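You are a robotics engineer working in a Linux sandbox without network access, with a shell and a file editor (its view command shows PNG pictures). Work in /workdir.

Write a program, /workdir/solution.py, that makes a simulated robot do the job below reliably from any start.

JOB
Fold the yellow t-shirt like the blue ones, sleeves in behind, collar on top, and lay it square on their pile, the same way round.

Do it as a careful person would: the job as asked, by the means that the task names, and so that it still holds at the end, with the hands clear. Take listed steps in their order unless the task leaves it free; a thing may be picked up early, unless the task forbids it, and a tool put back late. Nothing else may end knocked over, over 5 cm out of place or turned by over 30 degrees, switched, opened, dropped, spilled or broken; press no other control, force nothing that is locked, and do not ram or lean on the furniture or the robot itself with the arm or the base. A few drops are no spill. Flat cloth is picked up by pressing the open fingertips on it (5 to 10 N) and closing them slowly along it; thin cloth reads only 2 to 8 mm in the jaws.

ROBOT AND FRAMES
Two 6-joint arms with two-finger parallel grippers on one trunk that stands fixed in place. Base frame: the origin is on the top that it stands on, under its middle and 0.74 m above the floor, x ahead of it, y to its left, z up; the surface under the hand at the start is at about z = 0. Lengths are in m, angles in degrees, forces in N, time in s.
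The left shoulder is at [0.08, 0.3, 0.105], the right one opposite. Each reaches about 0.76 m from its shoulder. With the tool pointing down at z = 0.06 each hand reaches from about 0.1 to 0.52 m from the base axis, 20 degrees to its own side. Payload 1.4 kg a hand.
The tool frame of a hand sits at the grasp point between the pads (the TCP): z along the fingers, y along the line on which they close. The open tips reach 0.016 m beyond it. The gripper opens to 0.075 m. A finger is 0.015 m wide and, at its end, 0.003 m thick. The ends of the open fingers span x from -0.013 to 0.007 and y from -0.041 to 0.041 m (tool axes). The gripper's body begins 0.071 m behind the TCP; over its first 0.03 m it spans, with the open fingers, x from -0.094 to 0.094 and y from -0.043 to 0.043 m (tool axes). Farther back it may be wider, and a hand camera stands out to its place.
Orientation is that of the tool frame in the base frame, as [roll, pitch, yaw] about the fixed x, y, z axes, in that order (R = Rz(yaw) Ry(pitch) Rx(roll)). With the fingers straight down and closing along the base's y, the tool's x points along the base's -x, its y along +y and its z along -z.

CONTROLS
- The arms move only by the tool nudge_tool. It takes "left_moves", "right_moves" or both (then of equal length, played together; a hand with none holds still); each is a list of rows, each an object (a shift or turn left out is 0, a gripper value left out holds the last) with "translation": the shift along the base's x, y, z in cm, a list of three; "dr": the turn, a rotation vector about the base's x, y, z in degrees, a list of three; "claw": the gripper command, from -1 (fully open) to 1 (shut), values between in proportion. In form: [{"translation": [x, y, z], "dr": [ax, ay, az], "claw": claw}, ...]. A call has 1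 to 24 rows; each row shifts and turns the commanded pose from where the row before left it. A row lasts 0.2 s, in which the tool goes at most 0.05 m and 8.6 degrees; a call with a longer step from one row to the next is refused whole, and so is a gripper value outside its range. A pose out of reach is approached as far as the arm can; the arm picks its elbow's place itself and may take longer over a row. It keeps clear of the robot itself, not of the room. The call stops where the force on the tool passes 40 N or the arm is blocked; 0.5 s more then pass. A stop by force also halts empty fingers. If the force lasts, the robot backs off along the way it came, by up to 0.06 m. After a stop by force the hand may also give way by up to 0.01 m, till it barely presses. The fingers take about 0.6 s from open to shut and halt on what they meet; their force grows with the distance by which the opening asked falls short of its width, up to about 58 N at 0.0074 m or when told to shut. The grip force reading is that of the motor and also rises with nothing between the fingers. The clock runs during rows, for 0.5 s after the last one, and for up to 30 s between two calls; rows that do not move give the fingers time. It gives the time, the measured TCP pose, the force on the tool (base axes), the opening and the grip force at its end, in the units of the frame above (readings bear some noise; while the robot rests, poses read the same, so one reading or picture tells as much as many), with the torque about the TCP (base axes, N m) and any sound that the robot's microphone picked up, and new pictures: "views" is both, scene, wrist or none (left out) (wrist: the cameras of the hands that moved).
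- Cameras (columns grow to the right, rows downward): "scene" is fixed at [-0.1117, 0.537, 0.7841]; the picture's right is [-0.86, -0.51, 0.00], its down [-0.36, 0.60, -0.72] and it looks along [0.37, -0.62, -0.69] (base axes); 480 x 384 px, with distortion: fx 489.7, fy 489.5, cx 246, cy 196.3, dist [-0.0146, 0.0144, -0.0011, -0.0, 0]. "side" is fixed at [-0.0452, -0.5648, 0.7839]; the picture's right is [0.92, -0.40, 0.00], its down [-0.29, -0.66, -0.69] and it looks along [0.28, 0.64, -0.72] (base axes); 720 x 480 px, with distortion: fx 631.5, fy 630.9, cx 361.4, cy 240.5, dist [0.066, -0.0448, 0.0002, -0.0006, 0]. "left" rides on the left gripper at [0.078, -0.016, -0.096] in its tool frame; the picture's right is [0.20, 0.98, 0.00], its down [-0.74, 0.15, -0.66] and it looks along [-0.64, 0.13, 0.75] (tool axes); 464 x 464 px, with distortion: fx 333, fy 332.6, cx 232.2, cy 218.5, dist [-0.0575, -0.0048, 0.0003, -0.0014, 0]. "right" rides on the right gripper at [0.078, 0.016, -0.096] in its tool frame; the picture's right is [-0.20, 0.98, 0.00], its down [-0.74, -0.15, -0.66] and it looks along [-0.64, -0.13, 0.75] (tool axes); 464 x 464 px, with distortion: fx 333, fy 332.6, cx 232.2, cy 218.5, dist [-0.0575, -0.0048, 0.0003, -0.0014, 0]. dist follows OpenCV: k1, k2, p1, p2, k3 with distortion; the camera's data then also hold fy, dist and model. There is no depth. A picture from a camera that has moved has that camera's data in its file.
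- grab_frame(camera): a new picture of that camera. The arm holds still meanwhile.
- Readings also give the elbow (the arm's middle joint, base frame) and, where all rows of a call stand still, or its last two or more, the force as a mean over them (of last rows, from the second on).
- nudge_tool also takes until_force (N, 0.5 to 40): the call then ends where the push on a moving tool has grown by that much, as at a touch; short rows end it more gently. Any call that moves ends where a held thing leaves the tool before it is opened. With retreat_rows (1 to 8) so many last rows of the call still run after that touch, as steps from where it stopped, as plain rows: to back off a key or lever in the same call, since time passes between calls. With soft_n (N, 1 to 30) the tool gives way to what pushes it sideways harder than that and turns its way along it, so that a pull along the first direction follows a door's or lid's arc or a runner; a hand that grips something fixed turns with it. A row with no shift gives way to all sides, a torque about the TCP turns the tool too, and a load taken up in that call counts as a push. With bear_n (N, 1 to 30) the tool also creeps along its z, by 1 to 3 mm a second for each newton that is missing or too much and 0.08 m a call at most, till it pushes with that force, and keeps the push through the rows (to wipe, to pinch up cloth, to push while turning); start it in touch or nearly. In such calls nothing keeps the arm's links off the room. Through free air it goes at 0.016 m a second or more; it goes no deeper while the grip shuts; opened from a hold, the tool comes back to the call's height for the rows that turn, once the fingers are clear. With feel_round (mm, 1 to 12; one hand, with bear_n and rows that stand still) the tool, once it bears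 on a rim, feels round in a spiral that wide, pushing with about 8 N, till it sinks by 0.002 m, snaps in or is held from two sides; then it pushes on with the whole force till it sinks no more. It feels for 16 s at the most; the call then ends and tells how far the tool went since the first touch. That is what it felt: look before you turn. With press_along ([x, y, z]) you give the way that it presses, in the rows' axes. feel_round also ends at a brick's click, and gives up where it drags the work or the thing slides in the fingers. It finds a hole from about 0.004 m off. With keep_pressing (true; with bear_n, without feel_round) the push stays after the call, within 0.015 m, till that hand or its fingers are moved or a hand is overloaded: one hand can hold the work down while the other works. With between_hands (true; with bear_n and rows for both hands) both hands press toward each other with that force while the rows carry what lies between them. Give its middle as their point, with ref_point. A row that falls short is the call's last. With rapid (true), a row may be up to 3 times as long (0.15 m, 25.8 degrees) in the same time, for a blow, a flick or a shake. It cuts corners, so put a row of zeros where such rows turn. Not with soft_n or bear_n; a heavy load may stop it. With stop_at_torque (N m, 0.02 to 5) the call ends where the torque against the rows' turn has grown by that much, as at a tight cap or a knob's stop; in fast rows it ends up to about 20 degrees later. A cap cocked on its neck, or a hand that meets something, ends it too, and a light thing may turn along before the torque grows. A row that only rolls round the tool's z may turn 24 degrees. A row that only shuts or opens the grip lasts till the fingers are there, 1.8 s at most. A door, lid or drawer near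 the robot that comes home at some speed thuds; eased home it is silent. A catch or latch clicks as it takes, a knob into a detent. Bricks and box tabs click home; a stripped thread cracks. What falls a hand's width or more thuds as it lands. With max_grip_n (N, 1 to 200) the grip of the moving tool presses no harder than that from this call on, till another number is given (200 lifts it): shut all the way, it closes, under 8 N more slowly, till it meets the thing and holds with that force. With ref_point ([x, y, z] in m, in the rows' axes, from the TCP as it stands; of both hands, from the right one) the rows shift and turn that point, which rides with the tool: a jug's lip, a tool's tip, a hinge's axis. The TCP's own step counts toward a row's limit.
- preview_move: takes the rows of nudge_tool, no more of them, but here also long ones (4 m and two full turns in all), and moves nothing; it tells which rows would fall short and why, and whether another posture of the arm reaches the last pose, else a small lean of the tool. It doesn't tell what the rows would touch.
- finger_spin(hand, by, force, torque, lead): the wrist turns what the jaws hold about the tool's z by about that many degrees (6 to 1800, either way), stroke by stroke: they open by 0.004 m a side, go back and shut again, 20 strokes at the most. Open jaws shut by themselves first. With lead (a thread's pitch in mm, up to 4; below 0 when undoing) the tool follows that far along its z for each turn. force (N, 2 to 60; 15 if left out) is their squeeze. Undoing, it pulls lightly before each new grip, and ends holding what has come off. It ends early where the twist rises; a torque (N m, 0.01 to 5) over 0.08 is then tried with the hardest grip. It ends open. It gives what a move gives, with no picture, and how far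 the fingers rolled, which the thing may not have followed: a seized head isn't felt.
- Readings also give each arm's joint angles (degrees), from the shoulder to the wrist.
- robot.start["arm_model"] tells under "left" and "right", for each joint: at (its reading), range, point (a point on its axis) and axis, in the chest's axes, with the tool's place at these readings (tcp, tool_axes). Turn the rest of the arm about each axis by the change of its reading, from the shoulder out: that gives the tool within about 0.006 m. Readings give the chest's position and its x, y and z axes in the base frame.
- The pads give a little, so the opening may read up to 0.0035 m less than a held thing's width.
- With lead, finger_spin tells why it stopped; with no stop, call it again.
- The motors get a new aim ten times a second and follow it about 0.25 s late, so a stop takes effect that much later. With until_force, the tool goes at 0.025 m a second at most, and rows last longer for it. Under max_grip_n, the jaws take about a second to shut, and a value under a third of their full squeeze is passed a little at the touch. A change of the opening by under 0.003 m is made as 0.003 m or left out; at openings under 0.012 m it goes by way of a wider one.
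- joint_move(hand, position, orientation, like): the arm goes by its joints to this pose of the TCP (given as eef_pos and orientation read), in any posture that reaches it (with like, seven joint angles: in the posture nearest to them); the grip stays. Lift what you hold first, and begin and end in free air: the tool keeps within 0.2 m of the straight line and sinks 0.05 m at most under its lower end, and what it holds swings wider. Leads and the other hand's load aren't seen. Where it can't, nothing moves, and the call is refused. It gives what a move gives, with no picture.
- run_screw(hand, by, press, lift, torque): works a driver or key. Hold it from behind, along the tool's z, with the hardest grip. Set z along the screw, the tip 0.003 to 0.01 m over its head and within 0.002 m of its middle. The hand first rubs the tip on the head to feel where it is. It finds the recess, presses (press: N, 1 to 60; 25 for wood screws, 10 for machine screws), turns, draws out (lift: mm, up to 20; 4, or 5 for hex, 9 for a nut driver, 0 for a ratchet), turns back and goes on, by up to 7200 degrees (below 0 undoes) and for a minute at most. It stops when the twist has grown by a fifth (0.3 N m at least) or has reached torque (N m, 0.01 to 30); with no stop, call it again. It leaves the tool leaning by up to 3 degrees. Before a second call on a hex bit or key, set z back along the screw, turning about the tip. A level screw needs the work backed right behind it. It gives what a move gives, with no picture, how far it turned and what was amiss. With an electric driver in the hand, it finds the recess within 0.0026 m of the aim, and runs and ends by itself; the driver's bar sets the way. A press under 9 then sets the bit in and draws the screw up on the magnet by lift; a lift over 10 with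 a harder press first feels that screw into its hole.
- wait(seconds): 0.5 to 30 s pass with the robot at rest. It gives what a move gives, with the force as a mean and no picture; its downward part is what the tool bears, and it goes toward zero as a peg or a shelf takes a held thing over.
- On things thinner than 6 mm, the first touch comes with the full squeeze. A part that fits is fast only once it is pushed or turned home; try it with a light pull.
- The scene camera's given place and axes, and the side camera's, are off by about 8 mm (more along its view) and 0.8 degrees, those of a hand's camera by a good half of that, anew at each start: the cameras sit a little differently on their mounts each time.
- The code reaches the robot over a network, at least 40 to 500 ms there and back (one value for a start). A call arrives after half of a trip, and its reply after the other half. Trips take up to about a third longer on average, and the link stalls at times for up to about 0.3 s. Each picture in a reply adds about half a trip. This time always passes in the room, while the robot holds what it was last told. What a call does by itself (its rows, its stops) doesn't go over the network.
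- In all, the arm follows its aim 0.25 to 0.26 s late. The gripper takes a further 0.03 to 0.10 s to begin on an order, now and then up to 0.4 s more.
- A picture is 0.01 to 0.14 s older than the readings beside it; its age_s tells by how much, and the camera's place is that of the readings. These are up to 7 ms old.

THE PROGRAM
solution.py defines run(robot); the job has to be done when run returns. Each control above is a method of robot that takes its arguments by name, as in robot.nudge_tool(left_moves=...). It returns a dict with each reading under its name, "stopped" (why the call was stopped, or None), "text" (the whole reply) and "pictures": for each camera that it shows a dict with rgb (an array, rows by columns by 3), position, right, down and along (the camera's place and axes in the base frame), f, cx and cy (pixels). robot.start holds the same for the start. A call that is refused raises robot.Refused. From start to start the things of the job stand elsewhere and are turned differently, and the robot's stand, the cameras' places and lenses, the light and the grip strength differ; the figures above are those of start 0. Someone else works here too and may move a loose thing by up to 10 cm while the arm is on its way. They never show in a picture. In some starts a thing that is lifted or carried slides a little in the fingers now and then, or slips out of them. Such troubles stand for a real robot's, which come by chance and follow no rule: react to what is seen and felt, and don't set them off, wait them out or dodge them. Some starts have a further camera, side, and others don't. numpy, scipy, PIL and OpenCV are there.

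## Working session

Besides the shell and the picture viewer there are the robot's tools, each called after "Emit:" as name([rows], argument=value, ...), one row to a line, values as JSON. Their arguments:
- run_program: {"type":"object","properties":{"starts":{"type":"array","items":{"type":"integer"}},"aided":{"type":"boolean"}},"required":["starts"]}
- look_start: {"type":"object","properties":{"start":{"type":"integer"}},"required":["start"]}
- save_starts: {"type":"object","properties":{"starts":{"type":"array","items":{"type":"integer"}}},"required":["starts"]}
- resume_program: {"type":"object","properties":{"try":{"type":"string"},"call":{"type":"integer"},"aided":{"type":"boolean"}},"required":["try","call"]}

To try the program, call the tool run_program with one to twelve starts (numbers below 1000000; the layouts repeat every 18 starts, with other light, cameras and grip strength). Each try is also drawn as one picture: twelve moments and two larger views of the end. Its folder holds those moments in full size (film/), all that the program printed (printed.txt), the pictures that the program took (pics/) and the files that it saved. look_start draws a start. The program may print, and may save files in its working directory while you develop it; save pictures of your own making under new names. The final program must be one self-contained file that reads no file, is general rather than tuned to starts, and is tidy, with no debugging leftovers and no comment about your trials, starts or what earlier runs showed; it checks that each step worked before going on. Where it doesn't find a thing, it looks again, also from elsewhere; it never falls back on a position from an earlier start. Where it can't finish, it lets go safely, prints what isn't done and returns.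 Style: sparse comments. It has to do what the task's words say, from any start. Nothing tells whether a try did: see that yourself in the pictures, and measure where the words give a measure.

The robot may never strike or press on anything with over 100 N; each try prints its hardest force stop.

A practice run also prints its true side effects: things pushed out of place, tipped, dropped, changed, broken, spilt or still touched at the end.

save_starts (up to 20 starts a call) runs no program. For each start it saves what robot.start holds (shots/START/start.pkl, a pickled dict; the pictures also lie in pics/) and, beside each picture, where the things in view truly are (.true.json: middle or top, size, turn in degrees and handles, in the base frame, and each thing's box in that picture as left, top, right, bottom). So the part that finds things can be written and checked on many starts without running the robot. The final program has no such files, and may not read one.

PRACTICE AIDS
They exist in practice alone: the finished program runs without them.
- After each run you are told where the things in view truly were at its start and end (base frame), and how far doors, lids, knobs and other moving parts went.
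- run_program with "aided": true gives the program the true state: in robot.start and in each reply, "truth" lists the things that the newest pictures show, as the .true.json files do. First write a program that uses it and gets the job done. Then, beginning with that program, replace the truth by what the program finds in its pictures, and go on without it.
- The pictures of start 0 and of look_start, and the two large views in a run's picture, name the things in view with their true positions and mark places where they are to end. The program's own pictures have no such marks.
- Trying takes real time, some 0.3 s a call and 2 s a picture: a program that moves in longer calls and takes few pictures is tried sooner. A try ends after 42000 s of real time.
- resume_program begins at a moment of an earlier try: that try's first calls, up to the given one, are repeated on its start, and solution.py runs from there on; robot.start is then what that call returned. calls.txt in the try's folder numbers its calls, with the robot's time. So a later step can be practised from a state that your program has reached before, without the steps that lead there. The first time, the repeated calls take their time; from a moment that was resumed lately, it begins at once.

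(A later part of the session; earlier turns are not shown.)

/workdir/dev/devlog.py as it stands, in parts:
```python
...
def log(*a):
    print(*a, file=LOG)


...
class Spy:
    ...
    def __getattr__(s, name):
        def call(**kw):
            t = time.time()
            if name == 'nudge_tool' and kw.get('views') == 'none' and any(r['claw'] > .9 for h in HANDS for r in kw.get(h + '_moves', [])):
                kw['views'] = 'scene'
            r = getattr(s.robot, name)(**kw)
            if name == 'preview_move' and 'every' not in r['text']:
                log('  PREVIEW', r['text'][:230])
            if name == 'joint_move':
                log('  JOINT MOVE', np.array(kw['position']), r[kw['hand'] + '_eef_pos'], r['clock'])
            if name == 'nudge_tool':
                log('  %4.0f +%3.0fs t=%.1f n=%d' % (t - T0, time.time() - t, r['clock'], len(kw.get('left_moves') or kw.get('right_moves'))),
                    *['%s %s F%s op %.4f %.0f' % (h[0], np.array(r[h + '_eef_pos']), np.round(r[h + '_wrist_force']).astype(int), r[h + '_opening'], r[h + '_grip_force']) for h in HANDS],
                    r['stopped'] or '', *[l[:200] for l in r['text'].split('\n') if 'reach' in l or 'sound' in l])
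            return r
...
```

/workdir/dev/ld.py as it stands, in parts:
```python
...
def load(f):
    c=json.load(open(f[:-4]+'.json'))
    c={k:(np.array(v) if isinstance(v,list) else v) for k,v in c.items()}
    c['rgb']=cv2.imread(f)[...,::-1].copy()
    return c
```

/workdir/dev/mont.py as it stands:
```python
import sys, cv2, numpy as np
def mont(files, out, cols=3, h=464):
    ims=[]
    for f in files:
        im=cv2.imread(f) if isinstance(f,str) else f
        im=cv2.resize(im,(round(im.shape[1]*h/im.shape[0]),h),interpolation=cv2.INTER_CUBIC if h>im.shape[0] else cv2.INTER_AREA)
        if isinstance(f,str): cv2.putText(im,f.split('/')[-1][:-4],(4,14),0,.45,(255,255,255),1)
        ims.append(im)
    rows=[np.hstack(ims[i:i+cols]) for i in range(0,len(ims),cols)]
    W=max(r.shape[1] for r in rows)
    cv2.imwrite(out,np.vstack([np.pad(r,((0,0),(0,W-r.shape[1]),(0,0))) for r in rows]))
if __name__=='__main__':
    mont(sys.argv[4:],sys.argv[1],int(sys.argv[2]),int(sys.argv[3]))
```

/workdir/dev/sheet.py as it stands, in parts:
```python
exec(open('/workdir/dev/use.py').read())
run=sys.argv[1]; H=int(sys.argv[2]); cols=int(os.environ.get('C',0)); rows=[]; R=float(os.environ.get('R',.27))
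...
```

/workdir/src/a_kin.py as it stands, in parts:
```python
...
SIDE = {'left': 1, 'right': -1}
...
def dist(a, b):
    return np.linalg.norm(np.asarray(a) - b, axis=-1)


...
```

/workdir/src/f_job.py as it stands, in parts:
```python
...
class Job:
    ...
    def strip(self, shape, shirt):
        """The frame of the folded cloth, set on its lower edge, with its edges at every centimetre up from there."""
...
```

View /workdir/v/a.png

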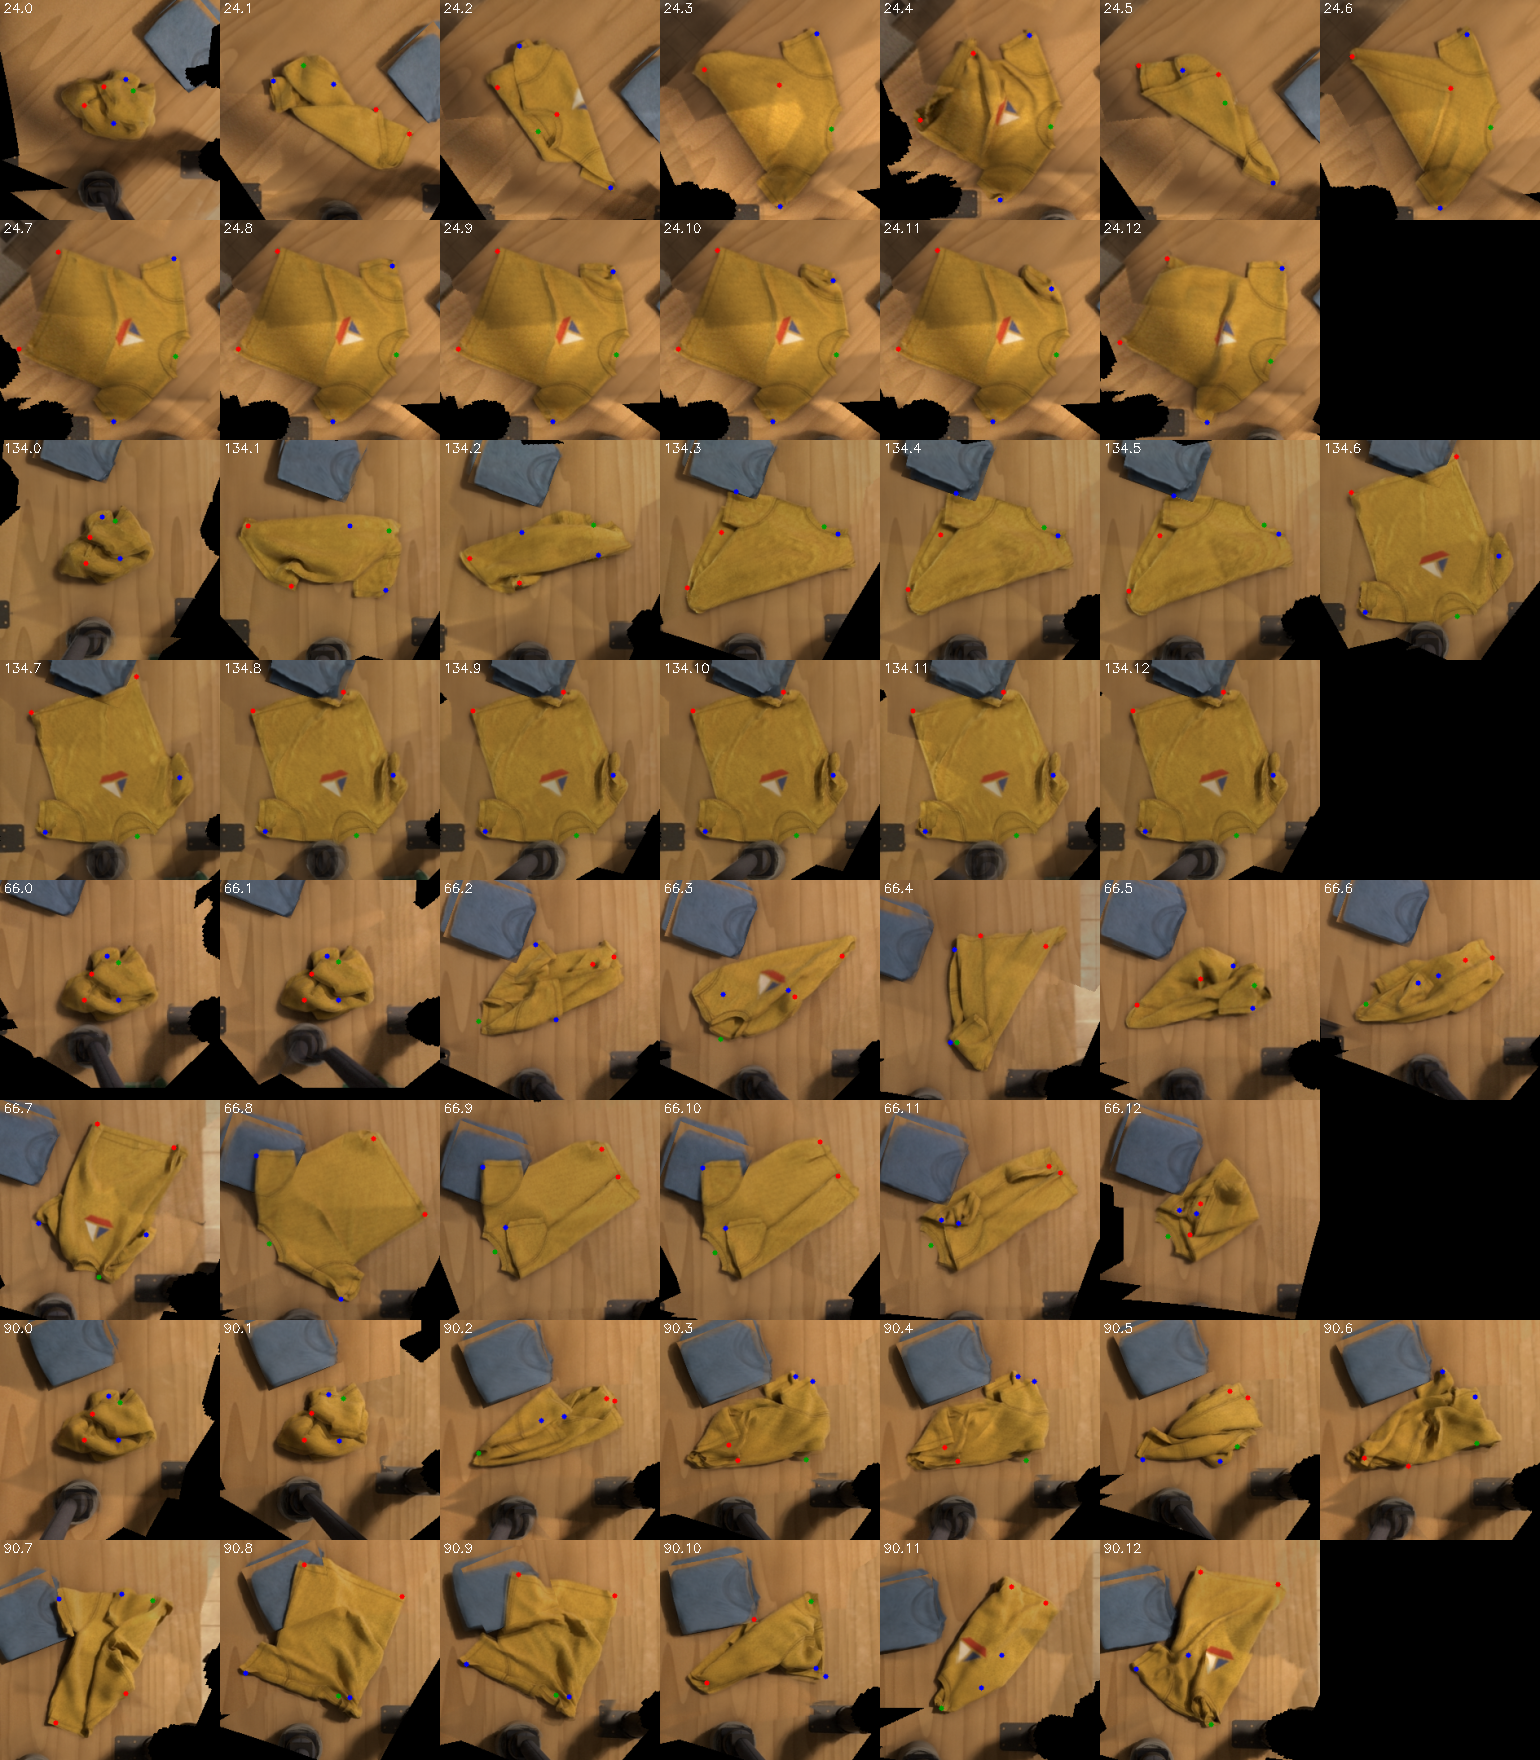

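```bash
cd /workdir; grep -h PREVIEW runs/011_*/log.txt | sed 's/[-0-9.]\+/N/g' | sort | uniq -c | sort -rn | cut -c1-260 | head -12; echo; grep -h -B1 'MISSED\|LOST' runs/011_*/log.txt | grep -v 'MISSED\|LOST\|^--' | sed 's/.*op [0-9.]* [0-9]* //; s/[-0-9.]\+/N/g' | sort | uniq -c | sort -rn | cut -c1-260
```

```text
     22   PREVIEW left hand would fall short: row N, N, N (row N: the arm would meet the robot's body; short by N m and N degrees; another posture of the arm reaches the last pose)
     12   PREVIEW left hand would fall short: row N, N (row N: the arm would meet the robot's body; short by N m and N degrees; another posture of the arm reaches the last pose)
      9   PREVIEW right hand would fall short: row N, N, N (row N: the arm would meet the robot's body; short by N m and N degrees; another posture of the arm reaches the last pose)
      7   PREVIEW left hand would fall short: row N (row N: the arm would meet the robot's body; short by N m and N degrees; another posture of the arm reaches the last pose)
      6   PREVIEW right hand would fall short: row N, N (row N: the arm would meet the robot's body; short by N m and N degrees; another posture of the arm reaches the last pose)
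      6   PREVIEW left hand would fall short: row N, N, N, N, N (row N: the arm would meet the robot's body; short by N m and N degrees; another posture of the arm reaches the last pose)
      6   PREVIEW left hand would fall short: row N, N, N (row N: the arm would meet the robot's body; short by N m and N degrees; no clear posture reaches the last pose from here; it does with the tool turned by [N, N, N] degree
      4   PREVIEW left hand would fall short: row N, N, N, N, N, N (row N: the arm would meet the robot's body; short by N m and N degrees; another posture of the arm reaches the last pose)
      3   PREVIEW right hand would fall short: row N, N, N, N (row N: the arm would meet the robot's body; short by N m and N degrees; another posture of the arm reaches the last pose)
      2   PREVIEW right hand would fall short: row N (row N: the arm would meet the robot's body; short by N m and N degrees; another posture of the arm reaches the last pose)
      1   PREVIEW right hand would fall short: row N, N, N (row N: the arm would meet the robot's body; short by N m and N degrees; no clear posture reaches the last pose from here; it does with the tool turned by [N, N, N] degree
      1   PREVIEW right hand would fall short: row N, N, N (row N: the arm would meet the other arm; short by N m and N degrees; another posture of the arm reaches the last pose)

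     15 
      6  right hand out of reach, approached as far as the arm can: row N (row N: the arm would meet the robot's body; short by N m and N degrees)
      5  left hand out of reach, approached as far as the arm can: row N (row N: the arm would meet the robot's body; short by N m and N degrees)
      3 stopped in row N (left hand): the arm was blocked (arm near the robot's body); the commanded pose is now the measured one
      2  left hand out of reach, approached as far as the arm can: row N (row N: the arm would meet the other arm; short by N m and N degrees)
      1 stopped in row N (right hand): the arm was blocked (arm near the robot's body); the commanded pose is now the measured one
      1 stopped in row N (left hand): the held thing left the tool; the commanded pose is now the measured one
      1 stopped in row N (left hand): the arm was blocked (hand on the robot's body); the commanded pose is now the measured one
```

```bash
cd /workdir; awk '/^NOTE 3/,/^NOTE 6/' runs/011_start134/log.txt | sed 's/array//g; s/  */ /g; s/miss .*//' | cut -c1-330 | head -48
```

```text
NOTE 3 views 4 hidden 0 cpu 17 (0.61, 0.031)
LIE area 0.072 error 6.9 flap 0.52 size [0.993 0.994] print 0 face 0
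SIDE LAY cost 17.1 span 0.275 face 0 [0.08 0.02] [0. 1.] [ 1. -0.]
 PREVIEW left hand would fall short: row 22, 23, 24 (row 22: the arm would meet the robot's body; short by 0.045 m and 5.0 degrees; another posture of the arm reaches the last pose)
 PREVIEW left hand would fall short: row 22, 23, 24 (row 22: the arm would meet the robot's body; short by 0.044 m and 10.0 degrees; another posture of the arm reaches the last pose)
 PREVIEW left hand would fall short: row 22, 23, 24 (row 22: the arm would meet the robot's body; short by 0.044 m and 13.0 degrees; another posture of the arm reaches the last pose)
right hand would fall short: row 23 (row 23: the arm wou
handle {'left': (([0.396, 0.034]), -152.0), 'right': (([ 0.304, -0.254]), 137.0)} margin 0.034 cost 84 clear 0.028 
 1296 + 14s t=130.2 n=22 l [0.385 0.032 0.057] F[ 3 -2 2] op 0.0320 0 r [ 0.298 -0.255 0.052] F[0 0 2] op 0.0323 0 
 1311 + 77s t=133.4 n=12 l [0.375 0.029 0.031] F[-1 0 -3] op 0.0000 42 r [ 0.288 -0.25 0.035] F[ 0 -1 -3] op 0.0000 43 
MISSED
 1387 + 43s t=135.3 n=1 l [0.373 0.028 0.035] F[ 2 0 -1] op 0.0749 0 r [ 0.289 -0.249 0.035] F[ 0 0 -2] op 0.0749 0 
 1431 + 24s t=137.0 n=4 l [0.375 0.028 0.125] F[-4 3 -4] op 0.0749 0 r [ 0.287 -0.251 0.131] F[-1 0 -3] op 0.0749 0 
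 1454 + 14s t=142.2 n=20 l [0.084 0.1 0.402] F[3 2 2] op 0.0749 0 r [ 0.21 -0.096 0.379] F[ 0 -1 -4] op 0.0749 0 
 1469 + 7s t=144.5 n=4 l [0.182 0.082 0.397] F[-2 -2 -4] op 0.0749 0 r [ 0.088 -0.054 0.405] F[ 0 -1 -2] op 0.0749 0 
NOTE 4 views 4 hidden 0 cpu 21 (0.61, 0.03)
LIE area 0.072 error 7.4 flap 0.52 size [0.995 0.989] print 0 face 0
SIDE LAY cost 16.8 span 0.273 face 0 [0.08 0.02] [0. 1.] [ 1. -0.]
 PREVIEW left hand would fall short: row 22, 23, 24 (row 22: the arm would meet the robot's body; short by 0.045 m and 5.0 degrees; another posture of the arm reaches the last pose)
 PREVIEW left hand would fall short: row 22, 23, 24 (row 22: the arm would meet the robot's body; short by 0.044 m and 8.0 degrees; another posture of the arm reaches the last pose)
 PREVIEW left hand would fall short: row 22, 23, 24 (row 22: the arm would meet the robot's body; short by 0.043 m and 12.0 degrees; another posture of the arm reaches the last pose)
right hand would fall short: row 23 (row 23: the arm wou
handle {'left': (([0.396, 0.034]), -152.0), 'right': (([ 0.302, -0.25 ]), 136.0)} margin 0.034 cost 79 clear 0.029 
 1490 + 13s t=153.3 n=22 l [0.385 0.032 0.055] F[-2 1 2] op 0.0317 0 r [ 0.297 -0.251 0.051] F[1 0 2] op 0.0323 0 
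 1502 + 78s t=156.6 n=12 l [0.375 0.028 0.033] F[ 3 -2 -1] op 0.0020 60 r [ 0.289 -0.245 0.038] F[-2 0 -1] op 0.0000 37 
MISSED
 1580 + 54s t=158.4 n=1 l [0.376 0.027 0.037] F[ 2 -3 1] op 0.0749 0 r [ 0.289 -0.244 0.039] F[-1 0 -1] op 0.0746 0 
 1634 + 25s t=160.0 n=4 l [0.376 0.027 0.127] F[ 4 -4 2] op 0.0749 0 r [ 0.287 -0.246 0.131] F[ 1 1 -1] op 0.0746 0 
 1660 + 14s t=165.1 n=20 l [0.087 0.1 0.402] F[2 1 3] op 0.0749 0 r [ 0.208 -0.096 0.379] F[ 0 -1 -5] op 0.0746 0 
 1674 + 7s t=167.5 n=4 l [0.184 0.081 0.395] F[-2 -2 -2] op 0.0749 0 r [ 0.088 -0.054 0.406] F[1 0 3] op 0.0746 0 
NOTE 5 views 4 hidden 0 cpu 24 (0.62, 0.029)
LIE area 0.071 error 7.7 flap 0.52 size [0.987 0.993] print 0 face 0
SIDE LAY cost 16.6 span 0.268 face 0 [0.08 0.02] [0. 1.] [ 1. -0.]
 PREVIEW left hand would fall short: row 22, 23, 24 (row 22: the arm would meet the robot's body; short by 0.041 m and 4.0 degrees; another posture of the arm reaches the last pose)
 PREVIEW left hand would fall short: row 22, 23, 24 (row 22: the arm would meet the robot's body; short by 0.04 m and 7.0 degrees; another posture of the arm reaches the last pose)
 PREVIEW left hand would fall short: row 22, 23, 24 (row 22: the arm would meet the robot's body; short by 0.04 m and 12.0 degrees; another posture of the arm reaches the last pose)
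right hand would fall short: row 23 (row 23: the arm woul
handle {'left': (([0.392, 0.026]), -156.0), 'right': (([ 0.3 , -0.252]), 136.0)} margin 0.034 cost 71 clear 0.030 
 1695 + 13s t=176.5 n=22 l [0.384 0.025 0.057] F[0 0 2] op 0.0320 0 r [ 0.294 -0.252 0.051] F[0 0 2] op 0.0323 0 
 1708 + 88s t=179.7 n=12 l [0.372 0.019 0.033] F[ 4 -4 0] op 0.0026 60 r [ 0.286 -0.247 0.036] F[ 0 0 -2] op 0.0020 56 
 1796 +170s t=185.7 n=24 l [0.323 0.153 0.244] F[ 4 -1 4] op 0.0026 60 r [ 0.326 -0.111 0.245] F[ 0 0 -1] op 0.0020 55 
 1966 +102s t=189.5 n=22 l [0.079 0.157 0.032] F[-1 -1 1] op 0.0320 0 r [ 0.086 -0.119 0.028] F[ 1 -1 0] op 0.0323 0 stopped in row 15 (left hand): the arm was blocked (arm near the robot's body); the commanded pose is now the measured one
LOST
 2068 + 36s t=191.4 n=12 l [0.077 0.156 0.032] F[-1 -1 0] op 0.0317 0 r [ 0.085 -0.119 0.028] F[0 1 0] op 0.0323 0 stopped in row 5 (left hand): the arm was blocked (arm near the robot's body); the commanded pose is now the measured one
 2104 + 31s t=193.2 n=1 l [0.076 0.149 0.031] F[-2 -2 0] op 0.0749 0 r [ 0.085 -0.119 0.028] F[1 0 1] op 0.0749 0 
 2135 + 36s t=195.1 n=5 l [0.077 0.159 0.131] F[ 0 2 -3] op 0.0749 0 r [ 0.086 -0.121 0.13 ] F[ 0 1 -1] op 0.0749 0 
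 2171 +115s t=201.0 n=24 l [0.115 0.109 0.309] F[-1 -2 -2] op 0.0749 0 r [ 0.103 -0.099 0.312] F[ 0 0 -4] op 0.0749 0 
 2286 + 51s t=203.5 n=8 l [0.156 0.121 0.4 ] F[-1 -3 -3] op 0.0749 0 r [ 0.128 -0.108 0.396] F[-1 1 -2] op 0.0749 0 
```

```bash
cd /workdir; ls runs/011_start134 runs/011_start134/pics | head -40 | tr '\n' ' '; sed -n '30,34p' runs/011_start134/calls.txt | cut -c1-400; cat dev/x2.py | head -50; head -c 1500 dev/c11.py
```

```text
runs/011_start134: calls.txt film film.png log.txt pics printed.txt solution.py step0.pkl step1.pkl step10.pkl step11.pkl step12.pkl step2.pkl step3.pkl step4.pkl step5.pkl step6.pkl step7.pkl step8.pkl step9.pkl  runs/011_start134/pics: 000_left.json 000_left.png 000_right.json 000_right.png 000_scene.json 000_scene.png 000_side.json 000_side.png 001_left.json 001_left.png 001_right.json 001_right.png 002_left.json 002_left.png 002_right.json 002_right.png 004_left.json 30 121.0 s nudge_tool
31 123.6 s preview_move
32 124.3 s preview_move
33 125.0 s preview_move
34 130.2 s nudge_tool


def run(robot):
    log(time.ctime())
    rig = Rig(robot)
    rng = np.random.default_rng(START)
    home = np.tile([10, 0, 85, 80, 90, 0.], 2)
    rig.play(rig.route(home, [-.07, -.07]))
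    out = []

    def rand(h, p):
        for _ in range(30):
            R = tool_axes(rng.uniform(0, 6.3, 1), rng.normal(0, .35, 1), np.abs(rng.normal(0, .25 + 2 * p[2], 1)), unit(at(p[:2] - foot(h)[:2])))[0]
            q = inverse(h, p, R)
            if slack(q).min() > 7:
                return q
    t0 = time.time()
    while time.time() - t0 < 150:
        mode = rng.choice(3, p=[.6, .25, .15])
        z = rng.choice([.03, .03, .08, .2])
        if mode == 0:
            c = np.array([rng.uniform(.12, .52), rng.uniform(-.3, .3), z]); d = at(heading(rng.normal(np.pi / 2, .8))) * rng.uniform(.03, .15)
            A, B = c + d, c - d
        else:
            B = np.array([.35, -.35, .15])
            A = at(foot('left')[:2] + heading(rng.uniform(-1.6, .6)) * rng.uniform(.08, .16), z) if mode == 1 else at(heading(rng.uniform(-.5, 1.6)) * rng.uniform(.03, .14), z)
        qa, qb = rand('left', A), rand('right', B)
        if qa is None or qb is None:
            continue
        goal = np.r_[qa, qb]
        if clearance(goal) > -.005:
            continue
        ts = np.linspace(0, 1, 120)
        Q = rig.commanded + (goal - rig.commanded) * ts[:, None]
        a, b = (balls(*forward(h, Q[:, 6 * i:6 * i + 6])) for i, h in enumerate(HANDS))
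        g = np.minimum(gaps_between(a, b).min(1), gaps_to_body(a).min(1))
        i = np.argmax(g < .04)
        j = np.argmax(g < -.025) or 119
        if i < 50 or j - i < 4:
            continue
        ts = np.r_[np.linspace(0, ts[i], 7), np.linspace(ts[i], ts[j], 19)[1:]]
        Q = rig.commanded + (goal - rig.commanded) * ts[:, None]
        moves = {}
        for k, h in enumerate(HANDS):
            p, R, _ = forward(h, Q[:, 6 * k:6 * k + 6])
            moves[h + '_moves'] = [dict(translation=((p[n + 1] - p[n]) * 100).tolist(), dr=Rot.from_matrix(R[n + 1] @ R[n].T).as_rotvec(degrees=True).tolist()) for n in range(24)]
        try:
            r = robot.preview_move(**moves)
        except robot.Refused as e:
            continue
import sys,pickle,glob,re,collections
exec(open('/workdir/src/a_kin.py').read())
np.set_printoptions(suppress=True,linewidth=190,precision=3)
Qs=[];Y=[];M=[];cnt=collections.Counter()
for f in sorted(glob.glob('/workdir/runs/*/prev2.pkl')):
    for Q,t,mode in pickle.load(open(f,'rb')):
        if 'every' in t:
            for k in (12,18,24): Qs.append(Q[k]);Y.append(0);M.append(mode)
            cnt[mode,'ok']+=1; continue
        F=re.findall(r'(\w+) hand would fall short: row (\d+)[^(]*\(row (\d+): ([^;]*);',t)
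        h,n,_,why=min(F,key=lambda f:int(f[1])); n=int(n); cnt[mode,h,why,len(F)]+=1
        if 'meet' not in why: continue
        Qs.append(Q[n]);Y.append(1 if 'other' in why else 2 if h=='left' else 3);M.append(mode)
        if n>1: Qs.append(Q[n-1]);Y.append(0);M.append(mode)
Qs=np.array(Qs);Y=np.array(Y);M=np.array(M)
if __name__=='__main__':
  for k,v in sorted(cnt.items(),key=str): print(v,k)
  a,b=(balls(*forward(h,Qs[:,6*i:6*i+6])) for i,h in enumerate(HANDS))
  g1=gaps_between(a,b).min(1); ga=gaps_to_body(a); gb=gaps_to_body(b)
  for m in range(3):
    for y,g in ((1,g1),(2,ga.min(1)),(3,gb.min(1))):
        k=(M==m)&(Y==y)
        if k.any(): print(m,y,k.sum(),np.percentile(g[k],[0,5,25,50,75,95,100]))
    k=(M==m)&(Y==0); print(m,0,k.sum(),np.percentile(np.minimum(g1,np.minimum(ga.min(1),gb.min(1)))[k],[0,5,25,50,75,95,100]))
  for m in range(3): print(np.bincount(ga[(Y==2)&(M==m)].argmin(1),minlength=19))
```

View /workdir/runs/011_start134/film.png

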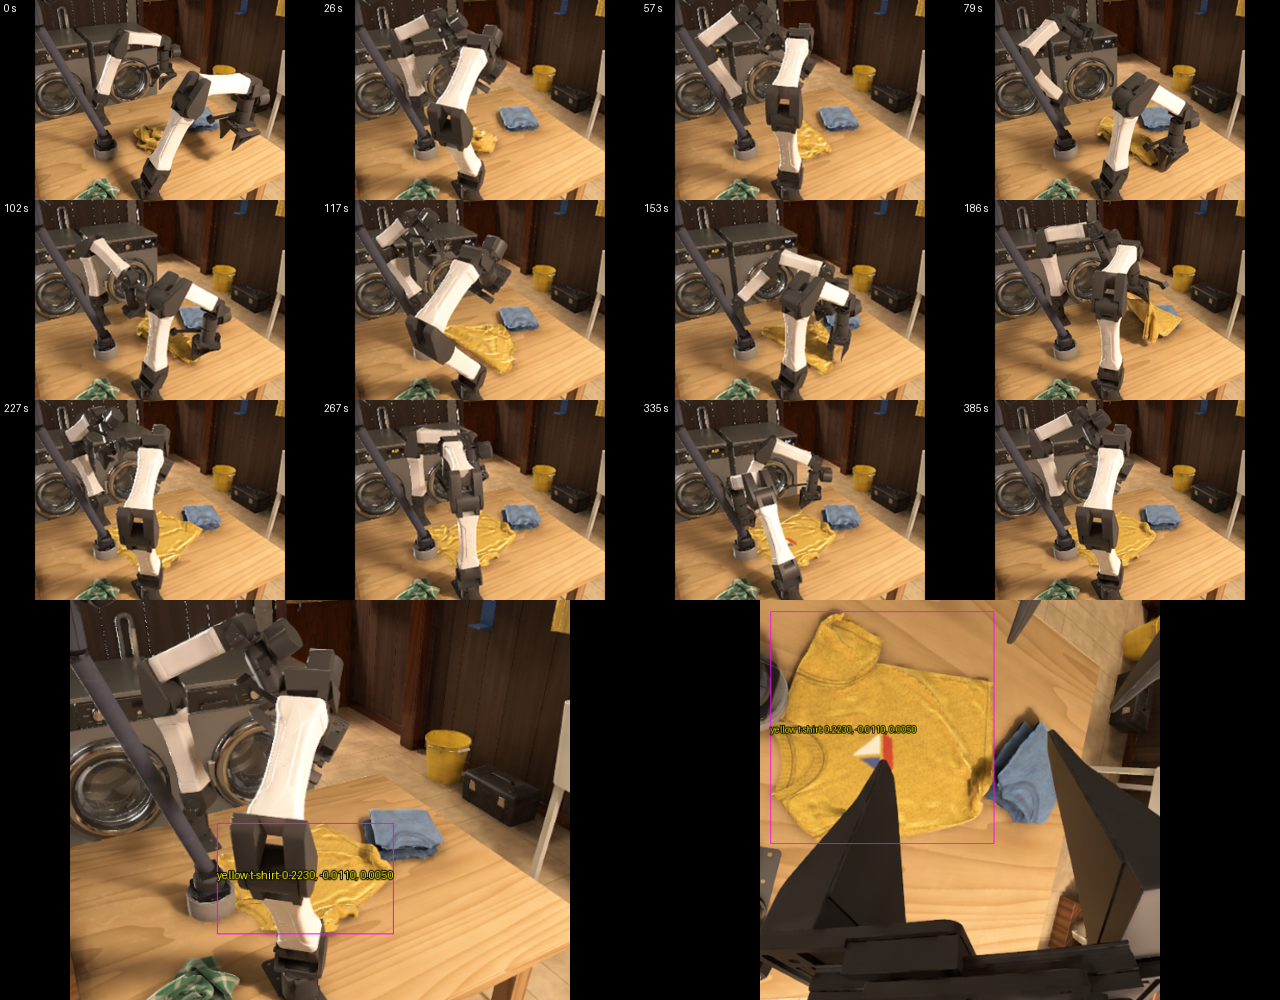

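```bash
cd /workdir; python3 - <<'E'
import glob,re
for f in sorted(glob.glob('runs/011_*/log.txt')):
    s=f.split('start')[1].split('/')[0]; L=open(f).read().split('\n'); n=-1; hl=''
    for i,l in enumerate(L):
        if l.startswith('NOTE'): n=l.split()[1]
        if l.startswith('handle'): hl=l; hi=i
        if l in('MISSED','LOST'):
            p=L[i-1]; P=re.findall(r'([lr]) \[([^\]]*)\] F\[[^\]]*\] op ([\d.]+)',p); why=p.split('op ')[-1][9:]
            why=re.sub(r'out of reach, approached as far as the arm can: |the arm would meet |; the commanded.*|stopped in | degrees','',why).strip()
            G=re.findall(r"'(\w)\w+': \(array\(\[([^\]]*)\]\), ([-\d.]+)",hl)
            print(s,n,l[0],'call',sum('t=' in x for x in L[hi:i]),' '.join('%s[%s]%s'%(a,','.join(b.split()),c[3:] if not why else '') for a,b,c in P if why or a in [g[0] for g in G]),why[:70] or 'edge '+' '.join('%s %s'%(','.join(b.split()),c) for a,b,c in G))
E
```

```text
107 2 M call 2 l[0.252,0.211,0.037]000 r[0.291,-0.224,0.038]019 edge 0.27,,,0.214 -108.0 0.304,,-0.242 102.0
119 1 L call 4 l[0.439,0.383,0.028] r[0.048,0.154,0.038] right hand row 22 (row 22: the robot's body; short by 0.012 m and 3.0)
122 3 L call 4 l[0.069,0.119,0.031] r[0.079,-0.159,0.025] row 20 (right hand): the arm was blocked (arm near the robot's body)
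122 4 L call 5 l[0.048,0.121,0.03] r[0.068,-0.155,0.027] right hand row 15 (row 15: the robot's body; short by 0.008 m and 7.0)
122 7 L call 4 l[0.074,0.156,0.028] r[0.077,-0.119,0.029] row 16 (left hand): the arm was blocked (hand on the robot's body)
122 10 M call 2 l[0.246,-0.084,0.161] r[0.28,-0.165,0.199] left hand row 12 (row 12: the other arm; short by 0.009 m and 1.0)
122 11 M call 2 l[0.134,-0.178,0.05] r[0.271,-0.202,0.045] left hand row 15 (row 15: the robot's body; short by 0.008 m and 2.0)
134 3 M call 2 l[0.375,0.029,0.031]000 r[0.288,-0.25,0.035]000 edge 0.396,,0.034 -152.0 0.304,,-0.254 137.0
134 4 M call 2 l[0.375,0.028,0.033]020 r[0.289,-0.245,0.038]000 edge 0.396,,0.034 -152.0 0.302,,-0.25 136.0
134 5 L call 4 l[0.079,0.157,0.032] r[0.086,-0.119,0.028] row 15 (left hand): the arm was blocked (arm near the robot's body)
134 6 M call 2 l[0.391,-0.013,0.072]000 r[0.149,-0.169,0.038]020 edge 0.41,,-0.01 -160.0 0.142,,-0.18 53.0
134 7 M call 3 l[0.425,-0.066,0.032]003 r[0.2,-0.19,0.04]013 edge 0.454,,-0.064 175.0 0.192,,-0.212 86.0
134 8 M call 2 l[0.361,0.178,0.054] r[0.077,0.167,0.08] right hand row 20 (row 20: the robot's body; short by 0.023 m and 3.0)
134 9 M call 3 l[0.363,0.176,0.045] r[0.079,0.164,0.05] right hand row 1 (row 1: the robot's body; short by 0.006 m and 2.0)
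134 10 M call 3 l[0.36,0.177,0.04] r[0.076,0.163,0.048] right hand row 1 (row 1: the robot's body; short by 0.004 m and 0.0)
134 11 M call 2 l[0.36,0.176,0.055] r[0.078,0.167,0.073] right hand row 20 (row 20: the robot's body; short by 0.015 m and 2.0)
136 2 M call 2 l[0.154,0.088,0.034] r[0.378,-0.24,0.035] row 12 (left hand): the held thing left the tool
136 3 L call 4 l[0.058,-0.15,0.033] r[0.446,-0.361,0.029] left hand row 8 (row 8: the robot's body; short by 0.005 m and 2.0)
136 4 L call 5 l[0.094,0.157,0.025] r[0.07,-0.128,0.027] row 20 (left hand): the arm was blocked (arm near the robot's body)
136 9 L call 4 l[0.056,-0.156,0.035] r[0.47,-0.388,0.032] left hand row 10 (row 10: the robot's body; short by 0.008 m and 2.0)
136 10 L call 5 l[0.09,0.161,0.027] r[0.066,-0.126,0.028] row 18 (left hand): the arm was blocked (arm near the robot's body)
136 11 L call 4 l[0.133,0.138,0.046] r[0.102,-0.117,0.037] left hand row 1 (row 1: the other arm; short by 0.017 m and 4.0)
24 7 M call 2 l[0.461,0.188,0.037]000 r[0.465,-0.018,0.024]015 edge 0.478,,0.184 159.0 0.49,,,-0.018 152.0
24 8 M call 2 l[0.461,0.185,0.035]000 r[0.452,-0.013,0.024]021 edge 0.478,,0.18 159.0 0.476,,-0.016 143.0
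24 9 M call 2 l[0.464,0.189,0.037]000 r[0.442,-0.012,0.025]024 edge 0.48,,,0.184 158.0 0.464,,-0.014 141.0
24 10 M call 2 l[0.469,0.201,0.038]000 r[0.427,-0.005,0.024]021 edge 0.486,,0.194 156.0 0.45,,-0.01 138.0
57 1 M call 2 r[0.26,-0.147,0.043]000 edge 0.276,,-0.148 111.0
66 0 M call 1 l[0.116,-0.166,0.079] r[0.272,-0.396,0.298] left hand row 20 (row 20: the robot's body; short by 0.025 m and 3.0)
66 6 L call 5 l[0.07,-0.15,0.033] r[0.396,-0.342,0.029] left hand row 8 (row 8: the robot's body; short by 0.003 m and 0.0)
66 9 M call 2 l[0.416,0.088,0.076]000 r[0.474,-0.168,0.031]027 edge 0.432,,0.094 -142.0 0.49,,,-0.164 -174.0
77 5 M call 2 l[0.462,0.088,0.029]000 r[0.353,-0.102,0.037]000 edge 0.464,,0.088 161.0 0.358,,-0.114 122.0
90 0 M call 2 r[0.159,-0.166,0.038]000 edge 0.16,,,-0.186 73.0
90 3 M call 3 l[0.157,0.112,0.04]000 r[0.325,-0.163,0.041]019 edge 0.142,,0.116 -73.0 0.342,,-0.174 147.0
90 8 M call 2 l[0.403,-0.123,0.036]000 r[0.357,-0.228,0.037]038 edge 0.412,,-0.13 158.0 0.362,,-0.244 113.0
```

```bash
cd /workdir; cat > dev/pin.py <<'E'
# wrist pictures taken right after the pinch of op N: pin.py RUN H start:op:hand ...
exec(open('/workdir/dev/use.py').read())
import re
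ims=[]
for a in sys.argv[3:]:
    s,n,h=a.split(':'); d=f'/workdir/runs/{sys.argv[1]}_start{s}'; L=open(d+'/log.txt').read().split('\n'); h={'l':'left','r':'right'}[h]
    i=next(k for k,l in enumerate(L) if l.startswith(f'NOTE {n} ')); l=next(l for l in L[i:] if 't=' in l and re.search(r'op 0\.00',l)); t=float(re.search(r't=([\d.]+)',l)[1])
    fs=sorted(glob.glob(d+f'/pics/*_{h}.json')); J=[json.load(open(f)) for f in fs]
    if a==sys.argv[3] and 0: print(J[3])
    z=[(dist(np.array(j['position']),np.array(re.findall(h[0]+r' \[([^\]]*)\]',l)[0].split(),float)),f) for j,f in zip(J,fs)]
    c=[f for e,f in z if abs(e-.1247)<.0012 and json.load(open(f))['position'][2]<.22]
    im=cv2.imread(c[0][:-4]+'png'); cv2.putText(im,a+' %d'%len(c),(5,25),0,.9,(255,255,255),2); ims.append(im)
mont(ims,'/workdir/v/a.png',int(os.environ.get('C',5)),int(sys.argv[2]))
E
cat runs/011_start24/pics/004_left.json | head -c 600; python3 dev/pin.py 011 300 24:7:l 24:7:r 24:9:l 57:1:r 90:0:r 77:5:l 77:5:r 134:3:l 134:3:r 107:2:l 90:3:l 90:8:l 57:8:l 57:8:r 49:5:l
```

```text
{"position": [0.1945, 0.2439, 0.29], "right": [0.8171, 0.5076, 0.2736], "down": [0.1231, -0.6171, 0.7772], "along": [0.5633, -0.6013, -0.5666], "f": 333.0, "cx": 232.2, "cy": 218.5, "fy": 332.6, "dist": [-0.0575, -0.0048, 0.0003, -0.0014, 0], "model": "radial", "age_s": 0.026}Traceback (most recent call last):
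  File "/workdir/dev/pin.py", line 12, in <module>
    im=cv2.imread(c[0][:-4]+'png'); cv2.putText(im,a+' %d'%len(c),(5,25),0,.9,(255,255,255),2); ims.append(im)
                  ~^^^
IndexError: list index out of range
```

View /workdir/v/a.png

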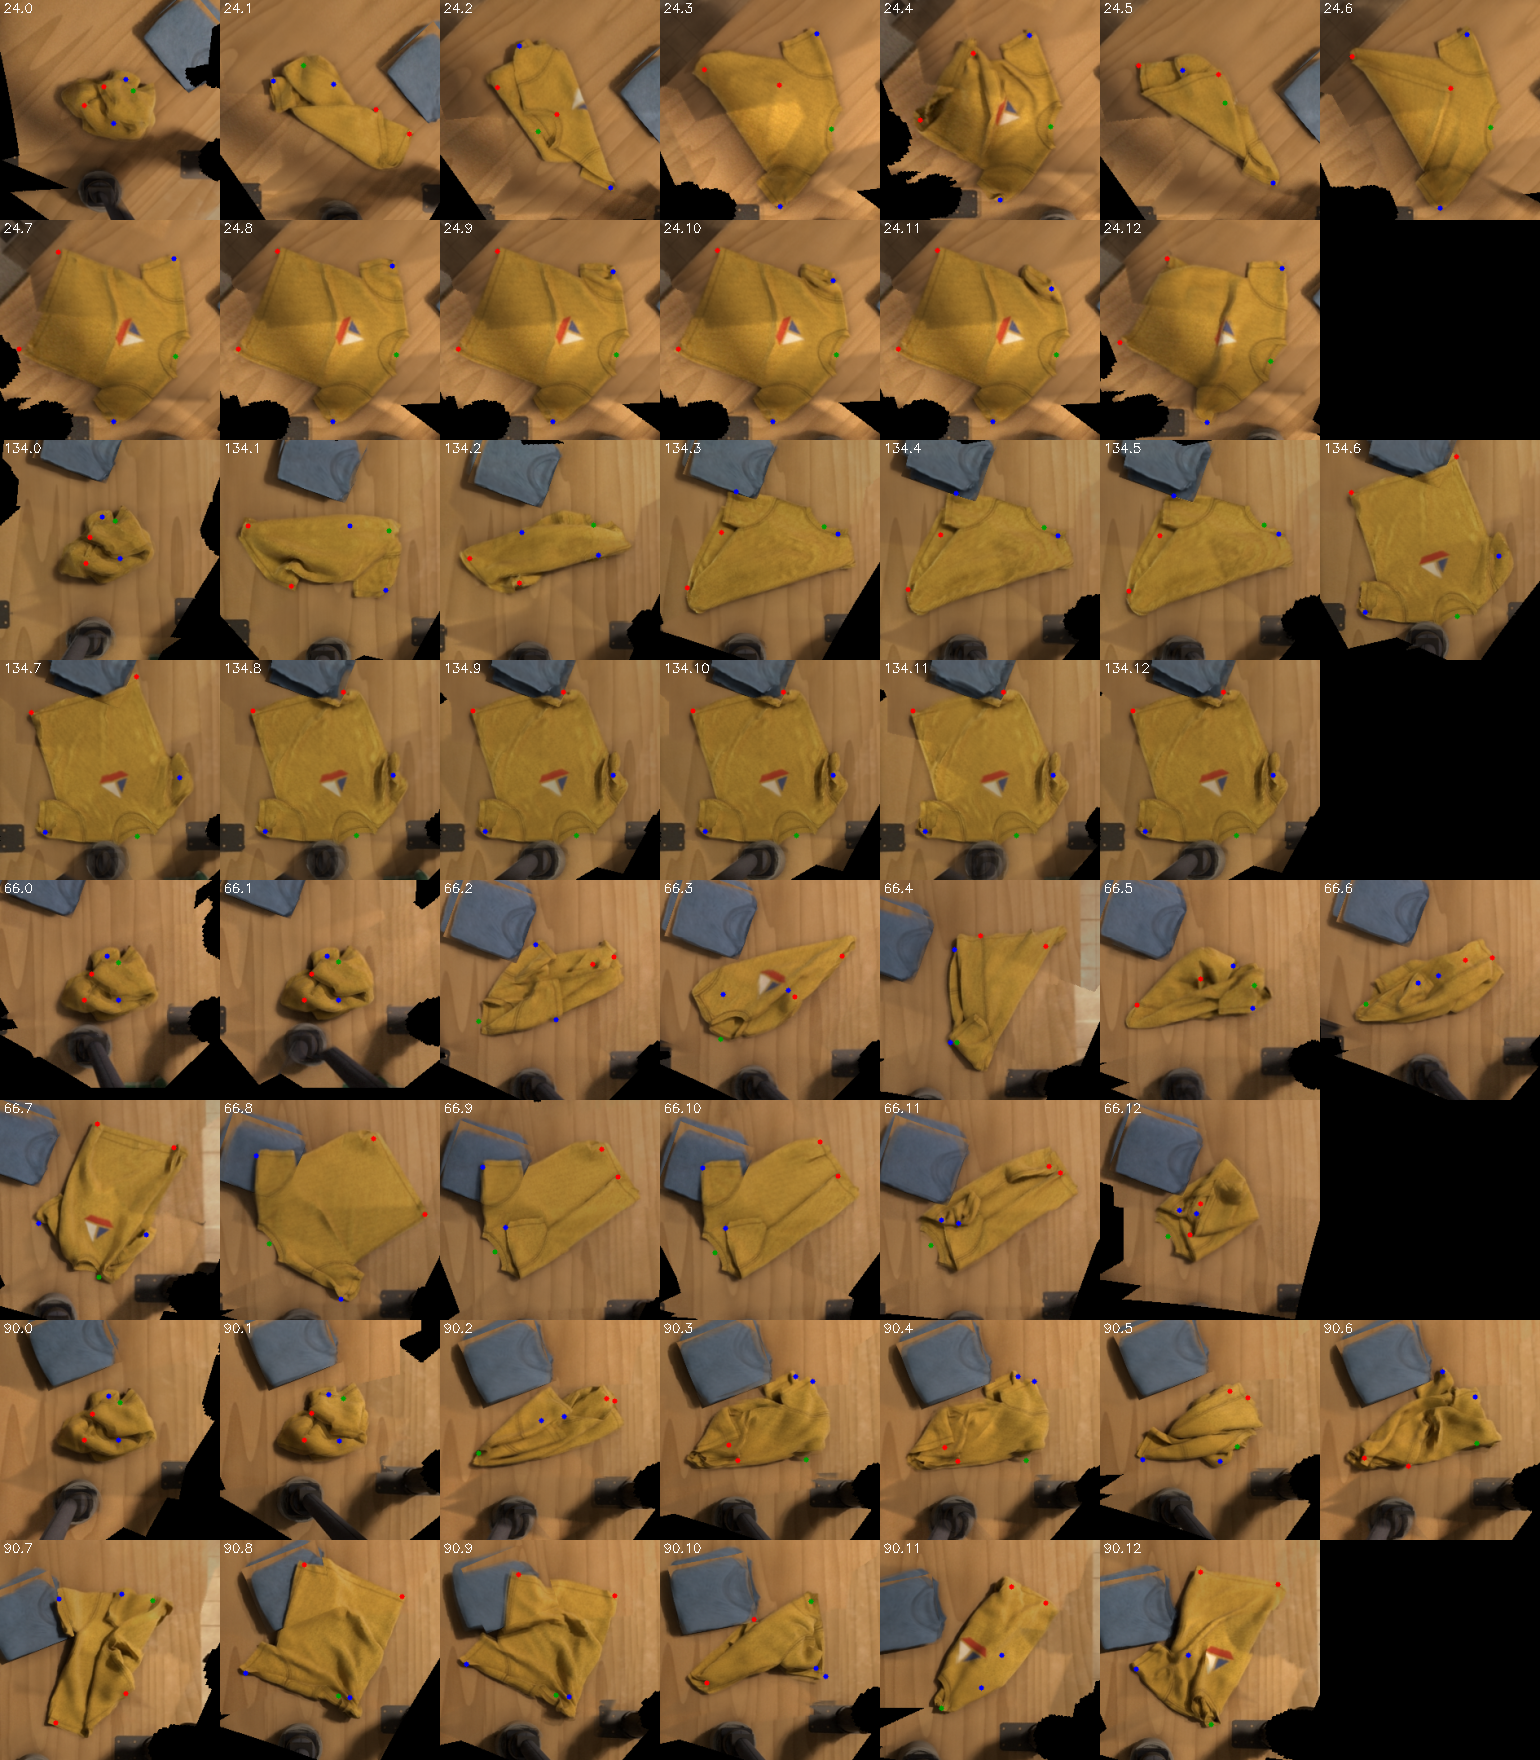

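```bash
cd /workdir; ls runs/011_start24/pics | grep png | sed -n '5,24p' | tr '\n' ' '; head -14 runs/011_start24/calls.txt | tr '\n' ';'; cat > dev/pin.py <<'E'
# wrist pictures taken right after the pinch of op N: pin.py RUN H start:op:hand ...
exec(open('/workdir/dev/use.py').read())
import re
ims=[]
for a in sys.argv[3:]:
    s,n,h=a.split(':'); d=f'/workdir/runs/{sys.argv[1]}_start{s}'; L=open(d+'/log.txt').read().split('\n'); h={'l':'left','r':'right'}[h]
    i=next(k for k,l in enumerate(L) if l.startswith(f'NOTE {n} ')); l=next(l for l in L[i:] if 't=' in l and re.search(r'op 0\.00',l))
    P=np.array(re.findall(h[0]+r' \[([^\]]*)\]',l)[0].split(),float)
    def tcp(f):
        j=json.load(open(f)); S=SIDE[h]; A=np.array([[.2*S,.98,0],[-.74,.15*S,-.66],[-.64,.13*S,.75]]); R=np.array([j[k] for k in('right','down','along')]).T@A
        return j['position']-R@[.078,-.016*S,-.096]
    f=min(glob.glob(d+f'/pics/*_{h}.json'),key=lambda f:dist(tcp(f),P))
    im=cv2.imread(f[:-4]+'png'); cv2.putText(im,a+' %.0f'%(1000*dist(tcp(f),P)),(5,25),0,.9,(255,255,255),2); ims.append(im[:400,40:424])
mont(ims,'/workdir/v/a.png',int(os.environ.get('C',5)),int(sys.argv[2]))
E
python3 dev/pin.py 011 280 24:7:l 24:7:r 24:9:l 57:1:r 90:0:r 77:5:l 77:5:r 134:3:l 134:3:r 107:2:l 90:3:l 90:8:l 57:8:l 57:8:r 49:5:l && echo ok
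```

```text
001_left.png 001_right.png 002_left.png 002_right.png 004_left.png 004_right.png 006_left.png 006_right.png 007_left.png 007_right.png 009_left.png 009_right.png 013_left.png 013_right.png 014_scene.png 015_scene.png 016_left.png 016_right.png 017_left.png 017_right.png 1 4.2 s nudge_tool;2 6.4 s nudge_tool;3 11.9 s nudge_tool;4 15.8 s nudge_tool;5 25.7 s nudge_tool;6 28.0 s nudge_tool;7 29.8 s preview_move;8 34.5 s nudge_tool;9 37.7 s nudge_tool;10 43.6 s nudge_tool;11 48.6 s nudge_tool;12 53.4 s nudge_tool;13 55.7 s nudge_tool;14 57.6 s preview_move;ok
```

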